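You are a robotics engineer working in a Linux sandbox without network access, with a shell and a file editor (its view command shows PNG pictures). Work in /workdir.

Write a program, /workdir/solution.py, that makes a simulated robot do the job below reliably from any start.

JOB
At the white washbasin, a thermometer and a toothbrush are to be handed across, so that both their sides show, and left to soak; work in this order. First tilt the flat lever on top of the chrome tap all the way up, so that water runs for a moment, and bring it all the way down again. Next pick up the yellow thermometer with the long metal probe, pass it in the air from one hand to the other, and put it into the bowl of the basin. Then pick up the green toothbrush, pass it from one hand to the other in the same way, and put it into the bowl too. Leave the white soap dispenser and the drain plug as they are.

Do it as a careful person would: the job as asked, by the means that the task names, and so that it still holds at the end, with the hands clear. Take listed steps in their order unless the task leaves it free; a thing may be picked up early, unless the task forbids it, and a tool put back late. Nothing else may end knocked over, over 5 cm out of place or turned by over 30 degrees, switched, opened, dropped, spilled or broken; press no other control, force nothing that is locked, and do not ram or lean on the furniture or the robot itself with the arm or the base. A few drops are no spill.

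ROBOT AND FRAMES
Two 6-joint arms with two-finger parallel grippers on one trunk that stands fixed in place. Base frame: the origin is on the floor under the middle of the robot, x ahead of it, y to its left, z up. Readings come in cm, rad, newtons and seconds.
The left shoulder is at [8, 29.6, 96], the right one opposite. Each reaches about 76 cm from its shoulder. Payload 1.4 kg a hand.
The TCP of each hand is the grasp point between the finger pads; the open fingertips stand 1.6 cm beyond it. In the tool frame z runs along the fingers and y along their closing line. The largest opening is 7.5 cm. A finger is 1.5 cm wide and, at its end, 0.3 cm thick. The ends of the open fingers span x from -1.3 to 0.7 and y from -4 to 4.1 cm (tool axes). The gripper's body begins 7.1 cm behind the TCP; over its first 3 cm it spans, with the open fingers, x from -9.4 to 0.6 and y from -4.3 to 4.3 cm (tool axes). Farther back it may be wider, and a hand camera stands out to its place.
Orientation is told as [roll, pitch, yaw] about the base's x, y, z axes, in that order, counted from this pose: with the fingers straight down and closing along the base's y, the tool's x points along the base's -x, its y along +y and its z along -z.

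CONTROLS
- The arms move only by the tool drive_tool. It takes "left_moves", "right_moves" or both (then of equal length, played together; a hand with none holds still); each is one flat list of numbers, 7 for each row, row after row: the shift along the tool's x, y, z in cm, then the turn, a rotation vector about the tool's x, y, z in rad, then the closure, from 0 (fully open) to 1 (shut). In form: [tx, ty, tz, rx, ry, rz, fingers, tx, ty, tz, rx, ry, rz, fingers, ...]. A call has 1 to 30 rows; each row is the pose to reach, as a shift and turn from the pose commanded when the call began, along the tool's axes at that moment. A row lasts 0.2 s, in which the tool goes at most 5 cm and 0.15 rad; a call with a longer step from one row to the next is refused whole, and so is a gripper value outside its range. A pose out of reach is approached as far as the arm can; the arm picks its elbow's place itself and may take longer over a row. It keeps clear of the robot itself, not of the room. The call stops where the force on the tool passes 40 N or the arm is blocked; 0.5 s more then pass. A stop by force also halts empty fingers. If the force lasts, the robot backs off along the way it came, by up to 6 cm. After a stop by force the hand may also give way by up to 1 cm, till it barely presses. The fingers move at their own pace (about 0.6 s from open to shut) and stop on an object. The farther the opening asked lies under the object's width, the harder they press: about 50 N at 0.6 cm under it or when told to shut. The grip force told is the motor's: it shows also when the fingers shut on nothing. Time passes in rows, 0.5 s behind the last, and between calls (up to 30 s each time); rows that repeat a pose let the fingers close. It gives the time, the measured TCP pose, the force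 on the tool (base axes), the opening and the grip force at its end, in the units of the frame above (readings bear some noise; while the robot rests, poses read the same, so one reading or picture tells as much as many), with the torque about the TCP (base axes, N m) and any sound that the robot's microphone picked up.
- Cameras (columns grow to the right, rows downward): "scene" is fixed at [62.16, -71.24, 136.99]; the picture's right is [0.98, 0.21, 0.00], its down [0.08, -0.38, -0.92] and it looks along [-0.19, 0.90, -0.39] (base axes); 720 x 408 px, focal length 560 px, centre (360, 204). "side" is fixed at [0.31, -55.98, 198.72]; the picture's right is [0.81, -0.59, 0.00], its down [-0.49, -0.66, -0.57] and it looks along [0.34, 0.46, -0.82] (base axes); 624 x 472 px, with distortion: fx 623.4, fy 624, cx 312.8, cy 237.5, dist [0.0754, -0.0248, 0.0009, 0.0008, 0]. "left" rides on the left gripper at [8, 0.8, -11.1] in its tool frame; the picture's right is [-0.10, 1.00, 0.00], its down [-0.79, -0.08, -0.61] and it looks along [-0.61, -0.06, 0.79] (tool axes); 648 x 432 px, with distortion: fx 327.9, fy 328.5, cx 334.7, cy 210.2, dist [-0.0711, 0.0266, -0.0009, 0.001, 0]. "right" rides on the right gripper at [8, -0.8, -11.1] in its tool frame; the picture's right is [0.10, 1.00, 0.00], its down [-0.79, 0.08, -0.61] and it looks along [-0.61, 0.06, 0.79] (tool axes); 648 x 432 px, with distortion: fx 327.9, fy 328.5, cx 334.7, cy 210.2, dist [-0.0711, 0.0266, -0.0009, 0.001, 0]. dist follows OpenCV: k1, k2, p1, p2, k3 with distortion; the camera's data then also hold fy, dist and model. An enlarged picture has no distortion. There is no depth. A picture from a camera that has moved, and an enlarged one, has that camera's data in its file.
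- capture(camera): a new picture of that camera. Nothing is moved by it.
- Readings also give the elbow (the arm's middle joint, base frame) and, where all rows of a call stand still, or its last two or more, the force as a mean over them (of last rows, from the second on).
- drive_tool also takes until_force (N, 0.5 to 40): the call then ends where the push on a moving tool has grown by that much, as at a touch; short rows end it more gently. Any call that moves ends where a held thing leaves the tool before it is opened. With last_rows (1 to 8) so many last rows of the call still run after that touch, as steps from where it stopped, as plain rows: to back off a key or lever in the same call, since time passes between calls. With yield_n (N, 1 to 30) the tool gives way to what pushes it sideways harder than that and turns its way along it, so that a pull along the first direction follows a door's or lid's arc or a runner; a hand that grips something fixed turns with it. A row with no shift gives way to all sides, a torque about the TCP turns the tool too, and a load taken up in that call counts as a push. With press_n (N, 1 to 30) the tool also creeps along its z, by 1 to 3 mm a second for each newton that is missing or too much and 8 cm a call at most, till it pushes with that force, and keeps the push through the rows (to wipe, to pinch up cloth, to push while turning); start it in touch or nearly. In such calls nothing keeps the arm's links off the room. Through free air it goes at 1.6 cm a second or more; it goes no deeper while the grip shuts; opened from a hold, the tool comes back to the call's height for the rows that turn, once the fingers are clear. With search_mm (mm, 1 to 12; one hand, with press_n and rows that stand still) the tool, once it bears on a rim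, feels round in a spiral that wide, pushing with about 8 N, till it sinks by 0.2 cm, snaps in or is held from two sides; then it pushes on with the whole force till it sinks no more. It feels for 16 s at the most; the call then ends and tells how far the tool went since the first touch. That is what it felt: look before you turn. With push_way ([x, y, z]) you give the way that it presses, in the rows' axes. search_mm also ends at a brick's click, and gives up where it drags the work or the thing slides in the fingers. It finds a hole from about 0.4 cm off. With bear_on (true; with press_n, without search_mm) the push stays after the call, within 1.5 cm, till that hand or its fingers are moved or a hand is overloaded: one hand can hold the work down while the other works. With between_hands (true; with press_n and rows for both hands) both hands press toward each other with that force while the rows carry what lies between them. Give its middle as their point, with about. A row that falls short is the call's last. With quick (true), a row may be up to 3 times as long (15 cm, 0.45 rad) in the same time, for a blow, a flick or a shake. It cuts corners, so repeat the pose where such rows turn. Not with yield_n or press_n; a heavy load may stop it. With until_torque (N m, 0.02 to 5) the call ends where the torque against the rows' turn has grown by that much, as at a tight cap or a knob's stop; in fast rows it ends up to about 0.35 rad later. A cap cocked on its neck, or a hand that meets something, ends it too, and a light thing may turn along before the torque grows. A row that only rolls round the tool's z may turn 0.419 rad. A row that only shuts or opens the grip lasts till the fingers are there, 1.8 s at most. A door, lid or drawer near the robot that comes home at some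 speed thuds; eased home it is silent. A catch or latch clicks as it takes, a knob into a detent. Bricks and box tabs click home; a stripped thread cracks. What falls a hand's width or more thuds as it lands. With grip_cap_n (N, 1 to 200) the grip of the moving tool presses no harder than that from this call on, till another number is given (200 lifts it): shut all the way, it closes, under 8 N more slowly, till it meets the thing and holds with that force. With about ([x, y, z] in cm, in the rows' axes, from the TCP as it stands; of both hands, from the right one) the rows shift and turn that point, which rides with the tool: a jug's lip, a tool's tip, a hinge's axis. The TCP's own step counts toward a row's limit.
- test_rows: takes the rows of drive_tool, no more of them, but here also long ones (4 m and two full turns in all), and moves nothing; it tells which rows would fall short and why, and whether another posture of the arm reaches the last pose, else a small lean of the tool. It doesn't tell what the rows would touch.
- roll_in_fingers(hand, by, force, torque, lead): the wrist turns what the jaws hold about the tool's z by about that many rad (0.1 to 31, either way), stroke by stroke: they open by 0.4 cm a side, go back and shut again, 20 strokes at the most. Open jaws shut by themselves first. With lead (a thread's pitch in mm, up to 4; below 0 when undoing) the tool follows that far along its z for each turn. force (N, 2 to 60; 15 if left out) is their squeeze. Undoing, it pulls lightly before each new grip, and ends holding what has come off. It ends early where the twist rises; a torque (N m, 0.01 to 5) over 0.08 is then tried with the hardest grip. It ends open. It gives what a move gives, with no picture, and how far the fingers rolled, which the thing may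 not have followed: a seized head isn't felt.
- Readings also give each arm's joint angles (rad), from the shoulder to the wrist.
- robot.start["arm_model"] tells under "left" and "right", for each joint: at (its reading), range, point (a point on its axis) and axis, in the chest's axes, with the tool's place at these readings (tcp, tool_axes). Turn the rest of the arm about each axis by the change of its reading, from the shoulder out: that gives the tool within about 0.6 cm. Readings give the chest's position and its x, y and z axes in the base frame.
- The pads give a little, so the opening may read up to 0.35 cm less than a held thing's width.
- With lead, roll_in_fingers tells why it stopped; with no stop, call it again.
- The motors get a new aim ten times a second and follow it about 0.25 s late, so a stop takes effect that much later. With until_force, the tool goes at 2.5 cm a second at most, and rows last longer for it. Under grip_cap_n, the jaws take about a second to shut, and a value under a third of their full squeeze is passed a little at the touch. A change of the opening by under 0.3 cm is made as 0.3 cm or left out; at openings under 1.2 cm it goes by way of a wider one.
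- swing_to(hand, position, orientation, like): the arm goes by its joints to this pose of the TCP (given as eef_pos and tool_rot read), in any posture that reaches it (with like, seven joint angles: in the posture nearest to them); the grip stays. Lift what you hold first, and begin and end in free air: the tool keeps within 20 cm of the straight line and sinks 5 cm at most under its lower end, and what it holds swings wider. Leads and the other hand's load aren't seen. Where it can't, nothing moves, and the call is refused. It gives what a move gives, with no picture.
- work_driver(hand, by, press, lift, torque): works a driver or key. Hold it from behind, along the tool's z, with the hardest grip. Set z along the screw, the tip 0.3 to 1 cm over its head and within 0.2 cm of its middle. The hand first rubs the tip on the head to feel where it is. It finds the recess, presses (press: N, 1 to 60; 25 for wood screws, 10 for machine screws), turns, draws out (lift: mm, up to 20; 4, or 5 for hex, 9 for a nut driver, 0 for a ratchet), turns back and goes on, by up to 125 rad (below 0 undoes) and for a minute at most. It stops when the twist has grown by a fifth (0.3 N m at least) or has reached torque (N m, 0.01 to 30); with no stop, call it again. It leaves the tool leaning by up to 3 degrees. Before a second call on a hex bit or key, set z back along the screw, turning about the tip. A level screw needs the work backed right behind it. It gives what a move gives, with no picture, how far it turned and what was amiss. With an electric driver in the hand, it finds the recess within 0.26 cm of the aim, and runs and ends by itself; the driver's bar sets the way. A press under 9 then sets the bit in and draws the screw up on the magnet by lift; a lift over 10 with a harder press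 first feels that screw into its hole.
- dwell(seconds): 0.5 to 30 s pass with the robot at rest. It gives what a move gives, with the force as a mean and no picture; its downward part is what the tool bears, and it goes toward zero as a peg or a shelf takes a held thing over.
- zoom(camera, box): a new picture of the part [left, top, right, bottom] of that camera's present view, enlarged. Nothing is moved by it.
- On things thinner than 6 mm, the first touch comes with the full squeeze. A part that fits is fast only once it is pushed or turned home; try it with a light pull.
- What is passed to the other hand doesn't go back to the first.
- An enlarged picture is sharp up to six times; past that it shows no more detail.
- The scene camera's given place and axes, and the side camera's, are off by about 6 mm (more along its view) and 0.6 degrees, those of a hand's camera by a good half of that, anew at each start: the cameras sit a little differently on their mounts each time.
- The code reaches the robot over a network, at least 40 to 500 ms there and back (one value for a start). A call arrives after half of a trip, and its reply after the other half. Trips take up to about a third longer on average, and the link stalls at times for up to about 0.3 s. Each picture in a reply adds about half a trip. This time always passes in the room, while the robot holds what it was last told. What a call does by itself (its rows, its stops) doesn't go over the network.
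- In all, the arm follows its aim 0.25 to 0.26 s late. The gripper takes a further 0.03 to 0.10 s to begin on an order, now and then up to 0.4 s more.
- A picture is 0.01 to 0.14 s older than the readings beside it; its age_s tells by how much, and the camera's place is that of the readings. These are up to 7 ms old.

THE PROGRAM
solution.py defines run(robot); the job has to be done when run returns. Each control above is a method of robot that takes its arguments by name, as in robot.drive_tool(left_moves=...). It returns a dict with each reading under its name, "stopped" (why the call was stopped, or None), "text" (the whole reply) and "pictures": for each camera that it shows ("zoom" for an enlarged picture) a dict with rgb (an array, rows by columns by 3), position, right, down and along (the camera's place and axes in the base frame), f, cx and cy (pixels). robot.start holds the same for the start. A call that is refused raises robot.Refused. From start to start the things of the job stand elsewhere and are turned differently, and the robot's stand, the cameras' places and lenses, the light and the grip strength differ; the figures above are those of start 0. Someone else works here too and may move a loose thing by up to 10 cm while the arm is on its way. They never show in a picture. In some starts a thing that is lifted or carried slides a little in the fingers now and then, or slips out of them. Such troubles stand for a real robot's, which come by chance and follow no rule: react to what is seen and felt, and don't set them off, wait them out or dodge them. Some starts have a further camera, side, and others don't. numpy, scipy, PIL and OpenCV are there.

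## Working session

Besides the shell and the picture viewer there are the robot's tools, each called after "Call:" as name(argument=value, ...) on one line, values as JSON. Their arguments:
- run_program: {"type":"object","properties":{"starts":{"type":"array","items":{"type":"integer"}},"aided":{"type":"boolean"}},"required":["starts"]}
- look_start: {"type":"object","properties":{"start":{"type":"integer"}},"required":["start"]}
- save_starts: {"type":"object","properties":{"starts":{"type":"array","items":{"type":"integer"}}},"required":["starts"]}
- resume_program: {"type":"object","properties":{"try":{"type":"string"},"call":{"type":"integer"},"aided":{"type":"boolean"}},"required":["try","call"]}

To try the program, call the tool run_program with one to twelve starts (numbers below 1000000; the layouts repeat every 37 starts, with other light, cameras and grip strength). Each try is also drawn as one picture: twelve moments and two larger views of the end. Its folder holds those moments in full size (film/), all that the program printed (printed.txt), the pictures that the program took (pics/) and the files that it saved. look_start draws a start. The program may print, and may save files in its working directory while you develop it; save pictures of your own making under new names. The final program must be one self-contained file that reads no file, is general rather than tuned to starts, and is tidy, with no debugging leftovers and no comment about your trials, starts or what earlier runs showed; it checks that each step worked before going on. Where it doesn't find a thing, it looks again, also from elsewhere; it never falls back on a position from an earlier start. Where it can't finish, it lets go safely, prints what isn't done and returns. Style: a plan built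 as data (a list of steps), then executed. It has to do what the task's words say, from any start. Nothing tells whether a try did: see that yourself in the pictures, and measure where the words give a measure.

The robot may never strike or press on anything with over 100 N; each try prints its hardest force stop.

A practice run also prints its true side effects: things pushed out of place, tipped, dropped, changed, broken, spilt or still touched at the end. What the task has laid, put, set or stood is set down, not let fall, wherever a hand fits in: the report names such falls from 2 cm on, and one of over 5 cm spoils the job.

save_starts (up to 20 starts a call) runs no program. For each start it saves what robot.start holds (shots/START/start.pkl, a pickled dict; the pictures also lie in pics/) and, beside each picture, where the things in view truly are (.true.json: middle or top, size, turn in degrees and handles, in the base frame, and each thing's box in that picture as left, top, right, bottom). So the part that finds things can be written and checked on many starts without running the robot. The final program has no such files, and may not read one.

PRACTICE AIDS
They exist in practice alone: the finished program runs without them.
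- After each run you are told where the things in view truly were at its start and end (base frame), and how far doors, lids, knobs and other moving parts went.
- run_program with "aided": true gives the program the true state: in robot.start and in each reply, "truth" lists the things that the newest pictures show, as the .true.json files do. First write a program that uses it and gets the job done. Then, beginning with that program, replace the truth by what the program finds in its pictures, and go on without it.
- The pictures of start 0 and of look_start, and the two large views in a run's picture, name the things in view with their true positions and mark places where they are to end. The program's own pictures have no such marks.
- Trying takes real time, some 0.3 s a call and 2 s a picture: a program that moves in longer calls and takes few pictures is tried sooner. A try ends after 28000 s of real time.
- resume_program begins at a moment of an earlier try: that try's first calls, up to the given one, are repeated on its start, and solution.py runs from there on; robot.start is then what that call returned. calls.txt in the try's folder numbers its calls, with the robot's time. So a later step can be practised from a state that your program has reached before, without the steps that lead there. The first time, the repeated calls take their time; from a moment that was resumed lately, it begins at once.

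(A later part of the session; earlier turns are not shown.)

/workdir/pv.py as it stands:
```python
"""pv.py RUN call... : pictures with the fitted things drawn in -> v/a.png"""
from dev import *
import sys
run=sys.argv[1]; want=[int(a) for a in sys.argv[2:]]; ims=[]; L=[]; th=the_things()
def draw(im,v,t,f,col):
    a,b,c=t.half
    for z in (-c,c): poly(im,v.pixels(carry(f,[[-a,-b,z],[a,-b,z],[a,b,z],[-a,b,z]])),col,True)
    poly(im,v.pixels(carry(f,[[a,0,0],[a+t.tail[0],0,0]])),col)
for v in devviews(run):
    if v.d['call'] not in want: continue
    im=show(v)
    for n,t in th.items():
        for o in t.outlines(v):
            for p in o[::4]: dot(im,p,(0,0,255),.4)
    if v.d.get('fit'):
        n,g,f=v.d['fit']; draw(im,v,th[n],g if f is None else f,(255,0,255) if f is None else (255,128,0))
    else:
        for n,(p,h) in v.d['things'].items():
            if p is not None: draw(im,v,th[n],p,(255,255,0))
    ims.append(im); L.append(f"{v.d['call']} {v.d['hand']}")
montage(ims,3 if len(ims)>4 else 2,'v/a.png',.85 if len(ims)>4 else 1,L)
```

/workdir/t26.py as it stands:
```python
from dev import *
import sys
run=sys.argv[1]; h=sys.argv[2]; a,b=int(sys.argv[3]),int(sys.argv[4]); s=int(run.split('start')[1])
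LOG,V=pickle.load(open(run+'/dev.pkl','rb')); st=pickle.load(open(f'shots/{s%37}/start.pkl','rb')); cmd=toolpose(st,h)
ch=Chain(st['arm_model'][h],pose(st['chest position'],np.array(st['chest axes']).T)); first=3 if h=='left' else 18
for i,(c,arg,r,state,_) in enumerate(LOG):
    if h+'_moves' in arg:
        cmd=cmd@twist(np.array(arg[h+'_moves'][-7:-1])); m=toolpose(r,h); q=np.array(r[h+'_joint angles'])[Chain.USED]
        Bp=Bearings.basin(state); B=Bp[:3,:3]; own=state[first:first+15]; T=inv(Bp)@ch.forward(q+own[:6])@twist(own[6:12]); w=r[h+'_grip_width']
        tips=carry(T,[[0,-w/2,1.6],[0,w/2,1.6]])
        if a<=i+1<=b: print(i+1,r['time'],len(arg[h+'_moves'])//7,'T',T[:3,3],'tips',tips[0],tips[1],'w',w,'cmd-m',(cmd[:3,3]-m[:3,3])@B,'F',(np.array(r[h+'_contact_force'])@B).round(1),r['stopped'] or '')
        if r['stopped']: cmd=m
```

```bash
cd /workdir; for r in 255 258; do grep -B4 -A3 "heard: click" runs/023_start$r/dbg.txt | cut -c1-150; done; python3 t26.py runs/023_start253 right 84 96; for c in 85 87; do python3 t28.py runs/023_start253 right $c | tail -7; done; python3 pv.py runs/023_start253 83 86 88 90
```

```text
  plan_lay 5.9s [-23.7   2.9  76.4] x[-0.26 -0.97  0.02] z[0.01 0.02 1.  ]
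  look 50 right 0 10 at [-23.09   6.07  83.08] step [-0.29  0.1  -0.32] [-0.3 -0.3  0.1]
    fit hand 0.99 [0.18 0.05 0.06] [-1. -0.  1.] 
    settle right [0.36, 0.69, 0.2] True
   ! 55 None ['heard: click']
  grip 55 right 4.3 -> 4.24 0.0 at [-22.83   6.29  78.8 ] moved [-0.25 -0.04 -0.28] F [-3.6 -0.1  1.5]
  look 57 right 02 16 at [-22.52   8.83  84.82] step [-0.04 -0.08  0.02] [ 0.4 -0.1  0. ]
    spot thermometer [-23.5   3.8  76.7] -102 v8.8 
  plan_lay 5.0s [-25.   -5.1  76.6] x[ 0.    1.   -0.02] z[0.   0.02 1.  ]
  look 48 right  0 at [-25.41  -6.79  82.35] step [0. 0. 0.] [0. 0. 0.]
    fit hand 1.00 [-0.04 -0.02  0.02] [2. 0. 0.] 
    settle right [0.49, 0.18] True
   ! 52 None ['heard: click']
  grip 52 right 4.2 -> 4.14 0.1 at [-24.97  -7.2   79.14] moved [ 0.02 -0.01 -0.02] F [-0.9  0.2  1.5]
  look 54 right 02 4 at [-25.12  -4.73  85.25] step [0.   0.01 0.  ] [ 0. -0. -0.]
    spot thermometer [-24.6  -5.1  76.9] 90 v5.9 
84 234.2 30 T [-14.98  -7.33  81.28] tips [-14.09  -7.43  79.84] [-14.63  -6.48  79.85] w 1.09 cmd-m [0.19 0.11 0.02] F [-9.9  6.4  0. ] 
85 235.1 1 T [-14.83  -7.41  81.48] tips [-13.93  -7.52  80.06] [-14.47  -6.57  80.06] w 1.09 cmd-m [ 0.04  0.21 -0.19] F [-9.9  6.2 -0.1] 
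87 237.9 2 T [-15.28  -7.48  81.1 ] tips [-14.35  -7.61  79.7 ] [-14.89  -6.66  79.68] w 1.09 cmd-m [-0.34  0.21 -1.18] F [-11.7   6.8   0.5] 
89 246.0 6 T [-14.56  -8.56  81.31] tips [-13.66  -8.88  79.92] [-13.94  -7.83  79.92] w 1.09 cmd-m [ 0.29 -0.45  0.92] F [ 7.2 -3.7  0. ] 
91 249.8 3 T [-14.15  -9.    80.14] tips [-13.21  -9.34  78.78] [-13.48  -8.28  78.77] w 1.09 cmd-m [-0.12  0.01 -0.64] F [-7.3  5.5  1. ] 
92 250.9 2 T [-14.55  -8.73  79.18] tips [-13.64  -9.04  77.79] [-13.91  -7.99  77.8 ] w 1.09 cmd-m [ 0.04 -0.03  0.11] F [-0.2  0.6 -0.4] 
93 252.0 2 T [-14.44  -8.74  79.8 ] tips [-13.52  -9.06  78.42] [-13.79  -8.    78.42] w 1.09 cmd-m [ 0.37 -0.18  1.22] F [10.8 -6.1  0.5] 
94 254.1 7 T [-14.12  -8.96  78.57] tips [-13.18  -9.29  77.2 ] [-13.45  -8.24  77.2 ] w 1.09 cmd-m [-0.15  0.   -0.78] F [-0.9  0.7  1. ] 
95 255.8 4 T [-14.21  -9.03  78.49] tips [-13.1  -10.09  77.12] [-13.74  -7.59  77.1 ] w 2.58 cmd-m [-0.13  0.04 -0.76] F [-2.2  1.3  1. ] 
96 258.2 8 T [-16.9   -9.61  84.36] tips [-15.79 -10.67  82.99] [-16.43  -8.17  82.97] w 2.58 cmd-m [0.04 0.04 0.79] F [ 7.6 -5.5 -0.2] 
[-14.79  -7.2   81.25] z [ 0.39  0.24 -0.89] hand [1.3  3.7  9.14] links [ 4.33 15.18 20.03] [ 0.65  0.8  -1.    0.  ]
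[-15.67  -7.3   79.99] z [ 0.39  0.23 -0.89] hand [2.09 2.51 7.75] links [ 3.88 12.62 19.55] [ 0.65  1.25 -2.5   0.  ]
[-15.67  -7.3   79.99] z [ 0.39  0.23 -0.89] hand [2.09 2.51 7.75] links [ 3.88 12.62 19.55] [ 0.65  1.25 -2.5   0.  ]
```

View /workdir/v/a.png

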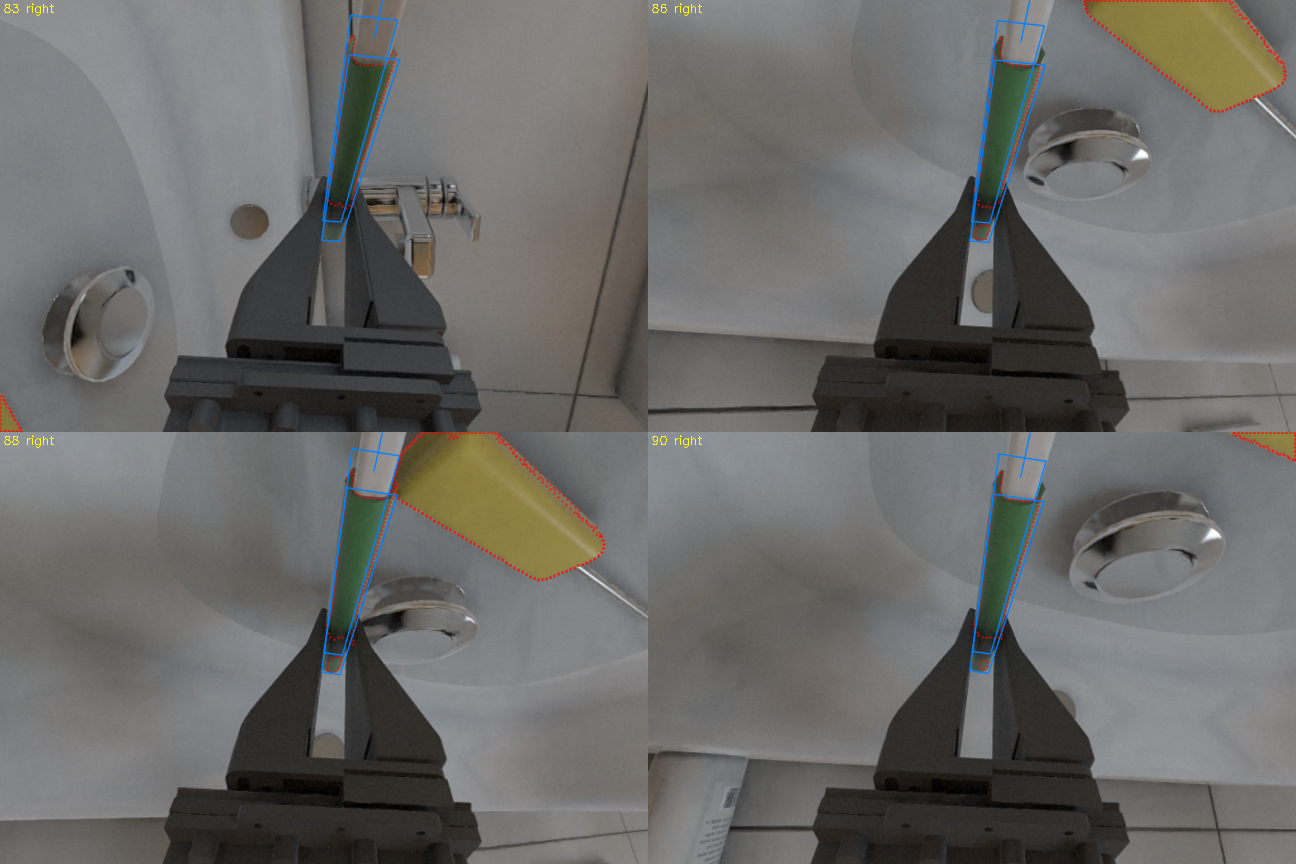

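```bash
cd /workdir; ls; ls src; wc -l src/*
```

```text
__pycache__
ba.pkl
base.py
build.sh
cr.py
dev.py
devtail.py
dry.py
dry_old.py
e1.py
e2.py
e3.py
ed.py
ev.sh
fits.pkl
gm.py
grid.py
hv.py
lib.py
mont.py
o.txt
o1.txt
o2.txt
old
pics
pv.py
runs
shots
solution.py
src
src_v1
src_v2
src_v3
src_v4
src_v5
start0
summ.py
t1.py
t10.py
t11.py
t12.py
t13.py
t14.py
t15.py
t16.py
t17.py
t18.py
t19.py
t2.py
t20.py
t21.py
t22.py
t23.py
t24.py
t25.py
t26.py
t27.py
t28.py
t29.py
t3.py
t30.py
t31.py
t32.py
t33.py
t34.py
t35.py
t36.py
t37.py
t38.py
t39.py
t4.py
t40.py
t41.py
t42.py
t43.py
t44.py
t45.py
t46.py
t47.py
t48.py
t49.py
t5.py
t50.py
t51.py
t52.pkl
t52.py
t53.py
t54.py
t55.py
t56.py
t57.py
t6.py
t7.py
t8.py
t9.py
v
views.pkl
wrap1.py
x1.py
x2.py
x3.py
x4.py
x5.py
x6.py
a_geom.py
b_world.py
c_arm.py
d_view.py
e_locate.py
f_hand.py
g_things.py
h_tap.py
i_pick.py
j_pass.py
k_run.py
  118 src/a_geom.py
   48 src/b_world.py
  125 src/c_arm.py
  151 src/d_view.py
  138 src/e_locate.py
  331 src/f_hand.py
  181 src/g_things.py
  114 src/h_tap.py
  194 src/i_pick.py
  178 src/j_pass.py
   62 src/k_run.py
 1640 total
```

```bash
cd /workdir; cat src/i_pick.py
```

```text
# ---------------------------------------------------------------- picking up

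def grasp(offset, depth, lean, sign=1, roll=0, turn=0):
    """A tool pose in a thing's frame: from above, with the camera towards its +x or -x end and leaning that way.

    The handle's axis passes between the fingers at this offset from its middle, and at this depth beyond the TCP.
    """
    axes = rot(turn * DEG * Z) @ rot(roll * DEG * X) @ axes_from(-Z, sign * X) @ rot(-lean * DEG * Y)
    return pose(offset * X - depth * axes[:, 2], axes)


def landed(tool, balls):
    """The tool's pose, raised or lowered till these balls (in its frame) just touch the basin."""
    balls = carry_balls(tool, balls)
    return shifted(tool, np.max(surface_height(balls[:, :3]) + balls[:, 3] - balls[:, 2]) * Z)


def crowding(hand, tool, opening, others):
    """A cost for how close the gripper is to the room, the basin and other things, with its fingertips down.

    The camera stands out, so it also needs room on its way in and out.
    """
    balls = np.r_[gripper_balls(opening, hand.side), [camera_ball(hand.side, behind) for behind in (2, 4, 6)]]
    upper, balls = balls[:, 2] < -2, carry_balls(tool, balls)
    room, basin, things = Cell.gaps(balls, others)
    gaps = [room.min(), basin[upper].min()]
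    return lack([*gaps, things.min()], [0.9, 1.2, 1.0]) + 10 * (min(gaps) < 0.05)


def shallowness(thing, tool, opening):
    """0 where both fingertips come down to the thing's underside, 1 where one only just reaches its top."""
    corners = [[[x, y * opening / 2, FINGER_TIP] for x in (-FINGER_EDGE, FINGER_EDGE)] for y in (-1, 1)]
    return max(0, 0.5 + carry(inv(thing.pose) @ tool, corners)[..., 2].min(1).max() / (2 * thing.half[2]))


def arm_cost(hand, tools, others, least=0.8):
    """A cost for the arm's postures at these tool poses; inf if it can't take one of them with the least gap."""
    cost = 0.0
    for q in map(hand.solve, tools):
        gaps = [0] if q is None else hand.cell.room(hand.links(q), others)
        if min(gaps) < least:
            return np.inf
        cost += (hand.awkwardness(q) + lack(gaps, 3.0)) / len(tools)
    return cost


def missed_before(thing, tool):
    """A cost for a tool pose like one that didn't work."""
    return 0.6 * sum(np.all(np.less(apart(tool, each), [2.5, 14 * DEG])) for each in thing.missed)


def cheapest(options, further_cost):
    """Of options (cost, ...), the one whose cost and further cost are least together. None if none will do."""
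    best, least = None, 10.0
    for option in sorted(options, key=lambda each: each[0]):
        if option[0] >= least:
            break
        total = option[0] + further_cost(*option[1:])
        if total < least:
            best, least = option[1:], total
    return best


def in_bowl(thing):
    return thing.pose is not None and thing.balls(thing.pose)[:, 2].max() < DECK - 2


def plan_pick(cell, thing, hand):
    """The grasp (in the thing's frame) and the opening with which this hand best picks the thing up, or None."""
    lying, others, options = cell.lying(but=thing), cell.obstacles(hand, but=thing), []
    shares = [-0.45, 0.45] + ([] if thing.taker is None else [0.1]) + ([-0.78, 0.78] if in_bowl(thing) else [])
    leans, rolls, turns = (10, 22, 33, 42), (0, 6, -6, 11, -11, 14, -14, 17, -17, 21, -21), (-9, 0, 9)
    for share, lean, sign, roll, turn, play in itertools.product(shares, leans, (1, -1), rolls, turns, (2.2, 1.6, 1.2)):
        opening = round(2 * thing.half[1] + play, 1)
        grip = grasp(share * thing.half[0], 1.1, lean, sign, roll, turn)
        tool = landed(thing.pose @ grip, gripper_balls(opening, hand.side))
        cost = (roll / 25) ** 2 + (turn / 9) ** 2 / play + ((lean - 27) / 30) ** 2 + 0.4 * (2.2 - play) ** 2
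        cost += 0.15 * (share * sign < 0) + 0.5 * (abs(share) > 0.5) + missed_before(thing, tool)
        cost += 2.5 * shallowness(thing, tool, opening) ** 2 + 3 * crowding(hand, tool, opening, lying)
        options.append((cost, tool, opening))
    best = cheapest(options, lambda tool, _: arm_cost(hand, [backed(tool, by) for by in (-1.5, 6)], others))
    return None if best is None else (inv(thing.pose) @ best[0], best[1])


def close_in(hand, thing, grip, opening):
    """Bring the open fingers close over the thing, while watching it. Tells whether all still lies as planned."""
    planned, neighbours = thing.pose, hand.cell.lying(but=thing)
    if not hand.travel(backed(planned @ grip, 6), opening, margin=1.5):
        return False
    for distance in (3.0, None):
        if thing not in survey(hand):
            thing.pose = None
            return False
        shift, turn = apart(thing.pose, planned)
        before = crowding(hand, thing.pose @ grip, opening, neighbours)
        now = crowding(hand, thing.pose @ grip, opening, hand.cell.lying(but=thing))
        if shift > 1.5 or turn > 10 * DEG or now > 2 * before + 0.3:
            return False
        if distance is not None and not hand.settle(backed(thing.pose @ grip, distance), within=0.15):
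            return False
    return True


def draw_out(hand):
    """If part of the held thing is under the plug's cap, move it out from there by the shortest way."""
    thing = hand.load
    frame = hand.tool() @ thing.grip
    along = np.clip(carry(inv(frame), PLUG)[0], -thing.half[0], thing.half[0] + thing.tail[0])
    nearest = carry(frame, along * X) - PLUG
    radius = thing.half[1] if along < thing.half[0] + 1 else thing.tail[1]
    lacking = PLUG_RADIUS + radius + 0.8 - np.hypot(*nearest[:2])
    if nearest[2] < 0 < lacking:
        goal = shifted(hand.tool(), lacking * unit(nearest * [1, 1, 0]) + 0.5 * Z)
        hand.slide(goal, step=0.5, opening=0, push=NO_PUSH)


def lift(hand):
    """Raise the held thing off the basin, the way that has most room."""
    others, balls = hand.cell.obstacles(hand), hand.balls()

    def cost(by):
        crowded = sum(lack(hand.cell.room(balls + [*share * by, 0], others), 2.5) for share in (0.3, 0.6, 1))
        return crowded + 0.02 * np.linalg.norm(by)

    ways = np.array(list(itertools.product((-2, -1, 0), (-2, -1, 0, 1, 2), (3.5,))))
    hand.slide(shifted(hand.tool(), min(ways, key=cost)), step=0.7, opening=0, push=NO_PUSH)


def pinch(hand, thing, **options):
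    """Close the fingers on the thing's handle, and tell whether they hold it. If not, open them again.

    On a wide handle they are told to stop early, so that one finger alone can't shove it far.
    """
    before, width = hand.opening, 2 * thing.half[1]
    hand.set_opening(width - 0.7 if width > 2 else 0, **options)
    if -0.4 < hand.width - width < 0.7:
        return True
    hand.set_opening(before, push=NO_PUSH)
    return False


def take_up(hand, thing, grip):
    """Go down round the thing, shut the fingers and lift. Tells whether they hold it."""
    tool = landed(thing.pose @ grip, gripper_balls(round(hand.width, 1), hand.side))
    hand.slide(backed(tool, -0.3), step=0.6)
    hand.drive([hand.q], push=-2.5 * Z, rest=2)
    if hand.tool()[2, 3] < tool[2, 3] + 0.8 and pinch(hand, thing, push=-2.5 * Z):
        hand.hold(thing, thing.pose)
        draw_out(hand)
        lift(hand)
        return True
    hand.slide(backed(tool, 6), push=NO_PUSH)
    return False


def check_grip(hand):
    """See how the thing now sits in the fingers; it may have slid along them or swung between them. Gives the view."""
    thing, view = hand.load, hand.look()
    for swung, slid in ((0, 0), (0, -2), (0, 2), (-25, 0), (25, 0), (0, -4), (0, 4)):
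        guess = hand.tool() @ pose(axes=rot(swung * DEG * Y)) @ thing.grip @ pose(slid * X)
        fit = thing.fit(guess, Thing.IN_HAND, [view])
        if fit is not None and fit[1] > 0.6:
            thing.grip = inv(hand.tool()) @ thing.oriented(fit[0], thing.blue_vote(view, fit[0]))
            break
    return view


def pick_up(cell, name):
    """Take the thing in a hand. One that is in the bowl after its pass stays there if its taker can't get at it."""
    thing = cell.things[name]
    for _ in range(6):
        if thing.pose is None:
            look_for(cell, thing)
        soaking = thing.taker is not None and in_bowl(thing)
        first = thing.taker or cell.left
        for hand in [first] if soaking else [first, cell.other(first)]:
            stand_by(cell.other(hand))
            plan = plan_pick(cell, thing, hand)
            if plan is not None:
                break
        else:
            if soaking:
                return
            thing.pose = None
            raise Setback(f"no hand can get at the {name}")
        planned = thing.pose
        if close_in(hand, thing, *plan) and take_up(hand, thing, plan[0]):
            check_grip(hand)
            return
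        if thing.pose is None or apart(thing.pose, planned)[0] < 1.5:
            thing.missed.append(planned @ plan[0])
    raise Setback(f"the {name} couldn't be picked up")
```

```bash
cd /workdir; cat src/a_geom.py src/b_world.py src/c_arm.py src/d_view.py
```

```text
"""Run the tap for a moment, then hand the thermometer and the toothbrush across and lay them in the bowl.

Lengths are in cm. Poses are 4 x 4 matrices. The work is planned in the basin's frame: its origin is on the
floor under the tap, its x points at the wall, its y to the left and its z up. The hand cameras find that frame,
and the true pose of each hand in it, from the overflow, the plug, the rim and the tile joints.
"""
import collections
import contextlib
import functools
import itertools

import cv2
import numpy as np
from scipy import ndimage
from scipy.optimize import least_squares
from scipy.spatial.distance import cdist
from scipy.spatial.transform import Rotation

X, Y, Z = np.eye(3)
DEG = np.pi / 180


# ---------------------------------------------------------------- geometry

def unit(v):
    v = np.asarray(v, float)
    return v / np.linalg.norm(v)


def rot(vector):
    return cv2.Rodrigues(np.asarray(vector, float))[0]


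def rotvec(matrix):
    return Rotation.from_matrix(matrix).as_rotvec()


def pose(place=(0, 0, 0), axes=np.eye(3)):
    out = np.eye(4)
    out[:3, :3], out[:3, 3] = axes, place
    return out


def twist(six):
    """The pose that is shifted by the first three numbers and turned by the last three."""
    return pose(six[:3], rot(six[3:]))


def untwist(frame):
    return np.r_[frame[:3, 3], rotvec(frame[:3, :3])]


def inv(frame):
    return pose(-frame[:3, 3] @ frame[:3, :3], frame[:3, :3].T)


def carry(frame, points):
    return np.asarray(points, float) @ frame[:3, :3].T + frame[:3, 3]


def shifted(frame, by):
    return pose(frame[:3, 3] + by, frame[:3, :3])


def backed(tool, by):
    """A tool's pose, drawn back along its fingers."""
    return shifted(tool, -by * tool[:3, 2])


def axes_from(z, x):
    """Axes with this z, and with their x as near to the given one as can be."""
    z = unit(z)
    x = unit(np.asarray(x, float) - z * (z @ np.asarray(x, float)))
    return np.c_[x, np.cross(z, x), z]


def angle_about(axis, a, b):
    """The turn about an axis that brings one vector round to another."""
    return np.arctan2(np.linalg.det([axis, a, b]), a @ b - (a @ axis) * (b @ axis))


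def between(a, b, share):
    turn = rotvec(a[:3, :3].T @ b[:3, :3])
    return pose(a[:3, 3] + share * (b[:3, 3] - a[:3, 3]), a[:3, :3] @ rot(share * turn))


def apart(a, b):
    """Distance and angle between two poses."""
    return np.linalg.norm(a[:3, 3] - b[:3, 3]), np.linalg.norm(rotvec(a[:3, :3].T @ b[:3, :3]))


def box_distance(points, low, high):
    out = np.maximum(np.subtract(low, points), points - high)
    return np.linalg.norm(np.maximum(out, 0), axis=-1) + np.minimum(out.max(-1), 0)


def post_distance(points, x, y, radius, top):
    out = np.stack([np.hypot(points[..., 0] - x, points[..., 1] - y) - radius, points[..., 2] - top], -1)
    return np.linalg.norm(np.maximum(out, 0), axis=-1) + np.minimum(out.max(-1), 0)


def rod(start, end, radius, count):
    """Balls (x, y, z, radius) along a line."""
    return np.c_[np.linspace(start, end, count), np.full(count, radius)]


def carry_balls(frame, balls):
    return np.c_[carry(frame, balls[:, :3]), balls[:, 3]]


def ball_gaps(a, b):
    """For each of the first balls, its gap to the nearest of the others."""
    return (cdist(a[:, :3], b[:, :3]) - b[:, 3]).min(1) - a[:, 3]


def lack(gaps, wanted):
    """A cost for gaps that are smaller than wanted: 1 for each that is just closed."""
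    return np.sum(np.maximum(0, 1 - np.divide(gaps, wanted)) ** 2)
# ---------------------------------------------------------------- the washbasin's shape, in its own frame

BASIN_AHEAD = [68.0, 1.0, 45 * DEG]  # where the robot first looks for the tap: its x, y and turn in the base frame
DECK = 85.7
WALL = 5.83
RIM_LOW, RIM_HIGH = np.array([-38.5, -30.1]), np.array([WALL, 29.4])
BOWL_MIDDLE, BOWL_HALF, BOWL_DEPTH = np.array([-19.8, -0.3]), np.array([14.6, 24.0]), 10.3
BOWL_PROFILE = np.array([  # bowl_radius, height
    [0, 75.4], [0.3, 75.65], [0.45, 75.9], [0.58, 76.35], [0.68, 77.15], [0.79, 78.1], [0.926, 82.3], [1, DECK]])
PLUG, PLUG_RADIUS = np.array([-17.66, -2.0, 77.7]), 3.25
PLUG_CAP = np.array([PLUG + rot(k * np.pi / 8 * Z) @ edge for k in range(16)
                     for edge in (PLUG_RADIUS * X - 0.3 * Z, 2 * X + 0.7 * Z)])
LEVER_PIVOT, LEVER_TIP, LEVER_TRAVEL = np.array([1.3, 0.0, 100.0]), np.array([-8.3, 0.0, 101.0]), 28 * DEG
TAP_BODY, TAP_FOOT = (0, 0, 2.35, 101.6), (0, 0, 2.8, DECK + 0.7)
TAP_MIRROR = np.array([rot(k * np.pi / 8 * Z) @ [TAP_BODY[2], 0, z] for k in range(16) for z in (TAP_FOOT[3], 93)])
SPOUT = ([-14.0, -2.3, 94.6], [0, 2.3, 97.6])
LEVER = ([-8.4, -1.3, 100.6], [0, 1.3, 101.4])
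CABINET = ([-4.8, -32, 122.7], [20, 31.2, 220])
FLUSH_PLATE = ([3.8, 45, 94], [20, 72, 113])
TOWEL = ([-45, -80, 0], [20, -31, 115])
DISPENSER_ZONE = ([-5, -30, 80], [20, -13, 105.5])
CARRY_ZONE = ([-30, -18, 70], [6, 26, 98])


def bowl_radius(points):
    """0 in the middle of the bowl, 1 on its edge."""
    return ((np.abs(points[..., :2] - BOWL_MIDDLE) / BOWL_HALF) ** 4).sum(-1) ** 0.25


def surface_height(points):
    return np.interp(bowl_radius(points), *BOWL_PROFILE.T)


def basin_distance(points):
    height = surface_height(points)
    slope = np.hypot(surface_height(points + 0.3 * X) - height, surface_height(points + 0.3 * Y) - height) / 0.3
    above = (points[..., 2] - height) / np.hypot(1, slope)
    return np.maximum(above, box_distance(points, [*RIM_LOW, 0], [*RIM_HIGH, DECK]))


def room_distance(points):
    """Distance to all that is fixed, but for the basin itself."""
    boxes = SPOUT, LEVER, CABINET, FLUSH_PLATE, TOWEL, DISPENSER_ZONE
    posts = TAP_BODY, TAP_FOOT, (*PLUG[:2], PLUG_RADIUS, PLUG[2] + 0.7)
    return np.min([WALL - points[..., 0], *(post_distance(points, *post) for post in posts),
                   *(box_distance(points, *box) for box in boxes)], axis=0)


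# ---------------------------------------------------------------- the arm's shape and kinematics

FINGER_TIP = 1.6
FULL_OPENING = 7.5
FINGER_PROFILE = np.array([  # along the tool's z: z, the back edge's x, thickness
    [1.6, -0.65, 0.3], [0.4, -1.8, 0.5], [-1.0, -3.2, 0.8], [-2.5, -4.7, 1.25], [-4.0, -6.4, 1.85],
    [-5.0, -8.5, 2.3], [-5.8, -9.4, 2.7], [-7.2, -9.4, 2.7]])
FINGER_EDGE = 0.65


def camera_ball(side, behind=0.0):
    """The camera in its hand's tool frame; it sits off the middle, towards the hand's own side."""
    return [8.6, 0.8 * side, -12.1 - behind, 1.9]


def finger_points(opening, sign):
    points = [(x, sign * (opening / 2 + y), z) for z, back, thick in FINGER_PROFILE for y in (0, thick)
              for x in np.linspace(back, FINGER_EDGE, 2 + int(-back / 2.5))]
    return np.array(points)


def finger_gap(tool, other):
    """How far the fingers of two hands that close along one line keep from each other."""
    z = np.linspace(-4, FINGER_TIP, 29)
    edges = np.r_[np.interp(z, *FINGER_PROFILE[::-1, :2].T), np.full(len(z), FINGER_EDGE)]
    outline = np.c_[edges, 0 * edges, np.r_[z, z], 0 * edges]
    return ball_gaps(carry_balls(tool, outline), carry_balls(other, outline)).min()


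def gripper_hulls(opening):
    body = np.array(list(itertools.product((-9.4, FINGER_EDGE), (-4.5, 4.5), (-7, -9))))
    return [finger_points(opening, 1), finger_points(opening, -1), body]


@functools.lru_cache(maxsize=64)
def gripper_balls(opening, side):
    """The hand in its tool frame."""
    fingers = np.r_[finger_points(opening, 1), finger_points(opening, -1)]
    plate = [(x, y, -8.1, 1.0) for x in np.linspace(-8.4, -0.4, 4) for y in np.linspace(-3.3, 3.3, 4)]
    return np.r_[np.c_[fingers, np.zeros(len(fingers))], plate, rod([-4.4, 0, -11], [-4.4, 0, -18], 3.0, 4),
                 rod([0, 0, -12], [7, 0.8 * side, -12], 0.8, 4), [camera_ball(side)]]


class Chain:
    """The six joints of one arm, in the base frame."""
    USED = [0, 1, 3, 4, 5, 6]
    HUB = [-4.4, 0, -16.6]  # where the last two axes meet, in the tool's frame

    def __init__(self, model, chest):
        self.home = np.array(model["at"])[self.USED]
        self.low, self.high = np.array(model["range"])[self.USED].T
        self.points = carry(chest, np.array(model["point"])[self.USED])
        self.axes = np.array([chest[:3, :3] @ unit(model["axis"][i]) for i in self.USED])
        self.tool = chest @ pose(model["tcp"], axes_from(model["tool_axes"][2], model["tool_axes"][0]))
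        shoulder, elbow, wrist = self.points[1:4]
        bent = abs(angle_about(self.axes[2], elbow - shoulder, wrist - elbow))
        self.low[2] = self.home[2] - bent  # the elbow goes no farther than straight
        outward = unit(np.cross(wrist - elbow, self.axes[2]))
        outward *= np.sign(outward @ (elbow - shoulder))
        hub = carry(self.tool, self.HUB)
        motor = hub + 6.5 * unit(self.points[4] - hub)
        self.link_balls = [(1, rod(shoulder, elbow, 4.0, 5)), (2, rod(elbow + 5 * outward, wrist, 4.3, 7)),
                           (3, rod(wrist, motor, 4.2, 4))]

    def links(self, q):
        frames, frame = [], np.eye(4)
        for point, axis, angle in zip(self.points, self.axes, q - self.home):
            turn = rot(axis * angle)
            frame = frame @ pose(point - turn @ point, turn)
            frames.append(frame)
        return frames

    def forward(self, q):
        return self.links(q)[-1] @ self.tool

    def jacobian(self, q):
        """The tool's pose, and its shift and turn (base axes) for each joint's radian."""
        frames = np.array(self.links(q))
        tool = frames[-1] @ self.tool
        axes = np.einsum("nij,nj->ni", frames[:, :3, :3], self.axes)
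        points = np.einsum("nij,nj->ni", frames[:, :3, :3], self.points) + frames[:, :3, 3]
        return tool, np.r_[np.cross(axes, tool[:3, 3] - points).T, axes.T]

    def rough(self, goal):
        """The joint angles for a tool pose, as if the axes were exactly parallel or square to each other."""
        axes, (post, shoulder, elbow, wrist) = self.axes, self.points[:4]
        hub, motion = carry(self.tool, self.HUB), goal @ inv(self.tool)
        swing = angle_about(axes[0], hub - post, carry(motion, hub) - post)
        motion = pose(post, rot(-swing * axes[0])) @ pose(-post) @ motion
        last = motion[:3, :3] @ axes[5]
        fifth = np.cross(axes[1], last) * np.sign(np.linalg.det(axes[[1, 5, 4]]))
        pitch = angle_about(axes[1], axes[4], fifth)
        yaw = angle_about(unit(fifth), rot(pitch * axes[1]) @ axes[5], last)
        roll = angle_about(last, fifth, motion[:3, :3] @ axes[4])
        reach = carry(motion, hub) + rot(pitch * axes[1]) @ (wrist - hub) - shoulder
        upper, fore = elbow - shoulder, wrist - elbow
        cosine = (reach @ reach - upper @ upper - fore @ fore) / (2 * np.linalg.norm(upper) * np.linalg.norm(fore))
        bent = angle_about(axes[1], upper, fore)
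        bend = np.sign(bent) * np.arccos(np.clip(cosine, -1, 1)) - bent
        raised = angle_about(axes[1], upper + rot(bend * axes[1]) @ fore, reach)
        signs = np.sign(np.r_[1, axes[1:4] @ axes[1], 1, 1])
        turns = signs * [swing, raised, bend, pitch - raised - bend, yaw, roll]
        return self.home + (turns + np.pi) % (2 * np.pi) - np.pi

    def inverse(self, goal, offsets, margin=0.07):
        """The joint readings that reach the goal when the joints stand off by the offsets, or None."""
        q = self.rough(goal) - offsets
        for _ in range(6):
            if self.leeway(q).min() < -0.1:
                break
            tool, jacobian = self.jacobian(q + offsets)
            miss = np.r_[goal[:3, 3] - tool[:3, 3], cv2.Rodrigues(goal[:3, :3] @ tool[:3, :3].T)[0].ravel()]
            if np.linalg.norm(miss[:3]) + 20 * np.linalg.norm(miss[3:]) < 0.01:
                return q if self.leeway(q).min() > margin else None
            q = q + np.clip(np.linalg.lstsq(jacobian, miss, rcond=None)[0], -0.3, 0.3)
        return None

    def leeway(self, q):
        return np.minimum(q - self.low, self.high - q)

    def balls(self, q):
        frames = self.links(q)
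        return np.concatenate([carry_balls(frames[i], balls) for i, balls in self.link_balls])




# ---------------------------------------------------------------- pictures

class View:
    """A hand camera's picture without its distortion. Its `camera` is the pose that points are given against."""

    def __init__(self, picture):
        self.focal = np.array([picture["f"], picture.get("fy", picture["f"])])
        self.centre = np.array([picture["cx"], picture["cy"]])
        matrix = np.r_[np.c_[np.diag(self.focal), self.centre], [Z]]
        distortion = np.array(picture.get("dist", np.zeros(5)))
        self.rgb = cv2.undistort(np.ascontiguousarray(picture["rgb"], np.uint8), matrix, distortion)
        self.light = np.log(self.rgb.mean(2, dtype=np.float32) + 8)
        self.camera = pose(picture["position"], axes_from(picture["along"], picture["right"]))
        self.hidden, self.patches = np.zeros(self.light.shape, bool), {}

    def tints(self):
        """Hue, saturation and value, with the picture's pale parts taken as white."""
        colours = blur(self.rgb.astype(np.float32), 1.0)
        plain = colours[~self.hidden]
        plain = plain[np.ptp(plain, axis=1) < 0.2 * plain.max(1)]
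        colours /= np.median(plain, axis=0) if len(plain) > 1000 else colours.mean() + 1
        return cv2.split(cv2.cvtColor(colours, cv2.COLOR_RGB2HSV))

    def edges(self):
        """For each pixel, how plainly it lies on an edge, times the cosine and sine of twice that edge's angle."""
        sharp = blur(self.light, 1.0) - blur(self.light, 4.0)
        slope = (cv2.Sobel(sharp, cv2.CV_32F, 1, 0) + 1j * cv2.Sobel(sharp, cv2.CV_32F, 0, 1)) / 8
        floor = max(0.006, 2 * np.median(np.abs(slope[~self.hidden])))
        return np.where(self.hidden, 0, slope ** 2 / (np.abs(slope) ** 2 + floor ** 2))

    def pixels(self, points, camera=None):
        local = carry(inv(self.camera if camera is None else camera), points)
        return self.centre + self.focal * local[..., :2] / np.maximum(local[..., 2:], 0.5)

    def rays(self, pixels):
        """Unit vectors in the camera's own axes."""
        flat = (np.asarray(pixels, float) - self.centre) / self.focal
        rays = np.concatenate([flat, np.ones_like(flat[..., :1])], -1)
        return rays / np.linalg.norm(rays, axis=-1, keepdims=True)

    def on_level(self, pixels, height):
        rays = self.rays(pixels) @ self.camera[:3, :3].T
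        return self.camera[:3, 3] + rays * (height - self.camera[2, 3]) / np.minimum(rays[..., 2:], -0.02)

    def shows(self, pixels, border=3):
        size = np.array(self.light.shape[::-1])
        inside = ((pixels >= border) & (pixels < size - border)).all(-1)
        return inside & (sample(self.hidden, pixels, 0) == 0)

    def hide_hulls(self, hulls, camera, margin):
        mask = np.zeros(self.light.shape, np.uint8)
        for points in hulls:
            pixels = np.clip(self.pixels(points, camera), -4000, 4000).round().astype(np.int32)
            cv2.fillConvexPoly(mask, cv2.convexHull(pixels), 1)
        self.hidden |= cv2.dilate(mask, cv2.getStructuringElement(cv2.MORPH_ELLIPSE, (2 * margin + 1,) * 2)) > 0


def sample(image, pixels, order=1):
    pixels = np.asarray(pixels, float)
    return ndimage.map_coordinates(image, [pixels[..., 1], pixels[..., 0]], order=order, mode="nearest")


def blur(image, sigma):
    return cv2.GaussianBlur(image, (0, 0), sigma)


def dark_lines(view):
    """Thin, straight, dark lines on a plain ground: the pixels along each, in their order."""
    smooth = blur(view.light, 1.6)
    xx, yy, xy = (cv2.Sobel(smooth, cv2.CV_32F, *order) / 4 for order in ((2, 0), (0, 2), (1, 1)))
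    curve = (xx + yy) / 2 + np.hypot((xx - yy) / 2, xy)
    rows, columns = np.nonzero((curve > 0.006) & ~view.hidden)
    points = np.c_[columns, rows].astype(float)
    angle = np.arctan2(2 * xy[rows, columns], (xx - yy)[rows, columns]) / 2
    normals = np.c_[np.cos(angle), np.sin(angle)]
    before, middle, after = (sample(curve, points + k * normals) for k in (-1, 0, 1))
    sides = np.array([sample(smooth, points + k * normals) for k in (-9, -6, 6, 9)])
    depth = sides.min(0) - smooth[rows, columns]
    keep = (middle >= before) & (middle > after) & (depth > 0.04) & (np.ptp(sides, axis=0) < np.maximum(0.16, depth))
    points += normals * ((before - after) / (2 * (before - 2 * middle + after) - 1e-9))[:, None]
    points, normals, lines = points[keep], normals[keep], []

    def members(point, normal, width):
        """Indices of the points that lie in unbroken runs along a line."""
        on = np.flatnonzero((np.abs((points - point) @ normal) < width) & (np.abs(normals @ normal) > 0.95))
        along = points[on] @ [normal[1], -normal[0]]
        runs = np.r_[0, np.cumsum(np.diff(np.sort(along)) > 6)][:len(on)]
        return on[np.argsort(along)][np.bincount(runs)[runs] >= 9]

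    while len(points) > 25 and len(lines) < 14:
        on = max((members(points[i], normals[i], 2.0) for i in range(0, len(points), 1 + len(points) // 100)), key=len)
        if len(on) < 15:
            break
        used = on
        for width in (4.0, 3.0, 2.0, 1.5):
            if len(on) >= 15:
                *way, x, y = cv2.fitLine(points[on].astype(np.float32), cv2.DIST_HUBER, 0, 0.01, 0.01).ravel()
                on = members([x, y], np.array([-way[1], way[0]]), width)
        if len(on) >= 25:
            lines.append([x, y] + np.outer((points[on] - [x, y]) @ way, way))
        points, normals = (np.delete(each, np.r_[used, on], axis=0) for each in (points, normals))
    return lines


def match_outline(field, pixels, ways):
    """For each shift of an outline (pixels from its middle, and its direction at each), how well edges follow it."""
    half = int(np.abs(pixels).max()) + 2
    kernel = np.zeros((2 * half + 1,) * 2, complex)
    turn = (ways[:, 1] - 1j * ways[:, 0]) ** 2
    low = np.floor(pixels).astype(int)
    for corner in itertools.product((0, 1), repeat=2):
        weight = np.prod(1 - np.abs(pixels - low - corner), axis=1)
        np.add.at(kernel, tuple((low + corner + half).T[::-1]), weight * turn)
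    kernel /= np.abs(turn).sum()
    return sum(cv2.filter2D(np.float32(part(field)), -1, np.float32(part(kernel)), borderType=cv2.BORDER_CONSTANT)
               for part in (np.real, np.imag))


def peaks(score, count, least):
    """The highest peaks of a map: (pixel, height) for each."""
    rows, columns = np.nonzero(((score == cv2.dilate(score, np.ones((9, 9)))) & (score > least))[1:-1, 1:-1])
    found = []
    for row, column in sorted(zip(rows + 1, columns + 1), key=lambda at: -score[at])[:count]:
        lines = score[row, column - 1:column + 2], score[row - 1:row + 2, column]
        offset = [(a - c) / (2 * (a - 2 * b + c) - 1e-9) for a, b, c in lines]
        found.append((np.add([column, row], offset), score[row, column]))
    return found


def fingertips(view, expected, inner):
    """The pixels of both fingertips, sought near where they are expected; None unless both stand clear."""
    smooth, tips = blur(view.light, 0.8), []
    for tip, within in zip(expected, inner):
        left, top = np.round(tip).astype(int) - 26
        patch = smooth[max(top, 0):top + 70, max(left, 0):left + 53]
        if patch.shape != (70, 53):
            return None
        dark, pale = np.median(sample(smooth, within)), np.median(patch[:8])
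        labels = ndimage.label(patch < np.log((np.exp(dark) + np.exp(pale)) / 2))[0]
        rows, columns = np.nonzero(labels == np.bincount(labels[-1], minlength=2)[1:].argmax() + 1)
        if pale - dark < 0.35 or len(rows) < 100 or rows.min() < 4:
            return None
        apex = rows < rows.min() + 4
        if np.ptp(columns[apex]) > 14 or (rows < rows.min() + 20).sum() > 400:
            return None
        tips.append([left + columns[apex].mean(), top + rows.min()])
    return np.array(tips)
```

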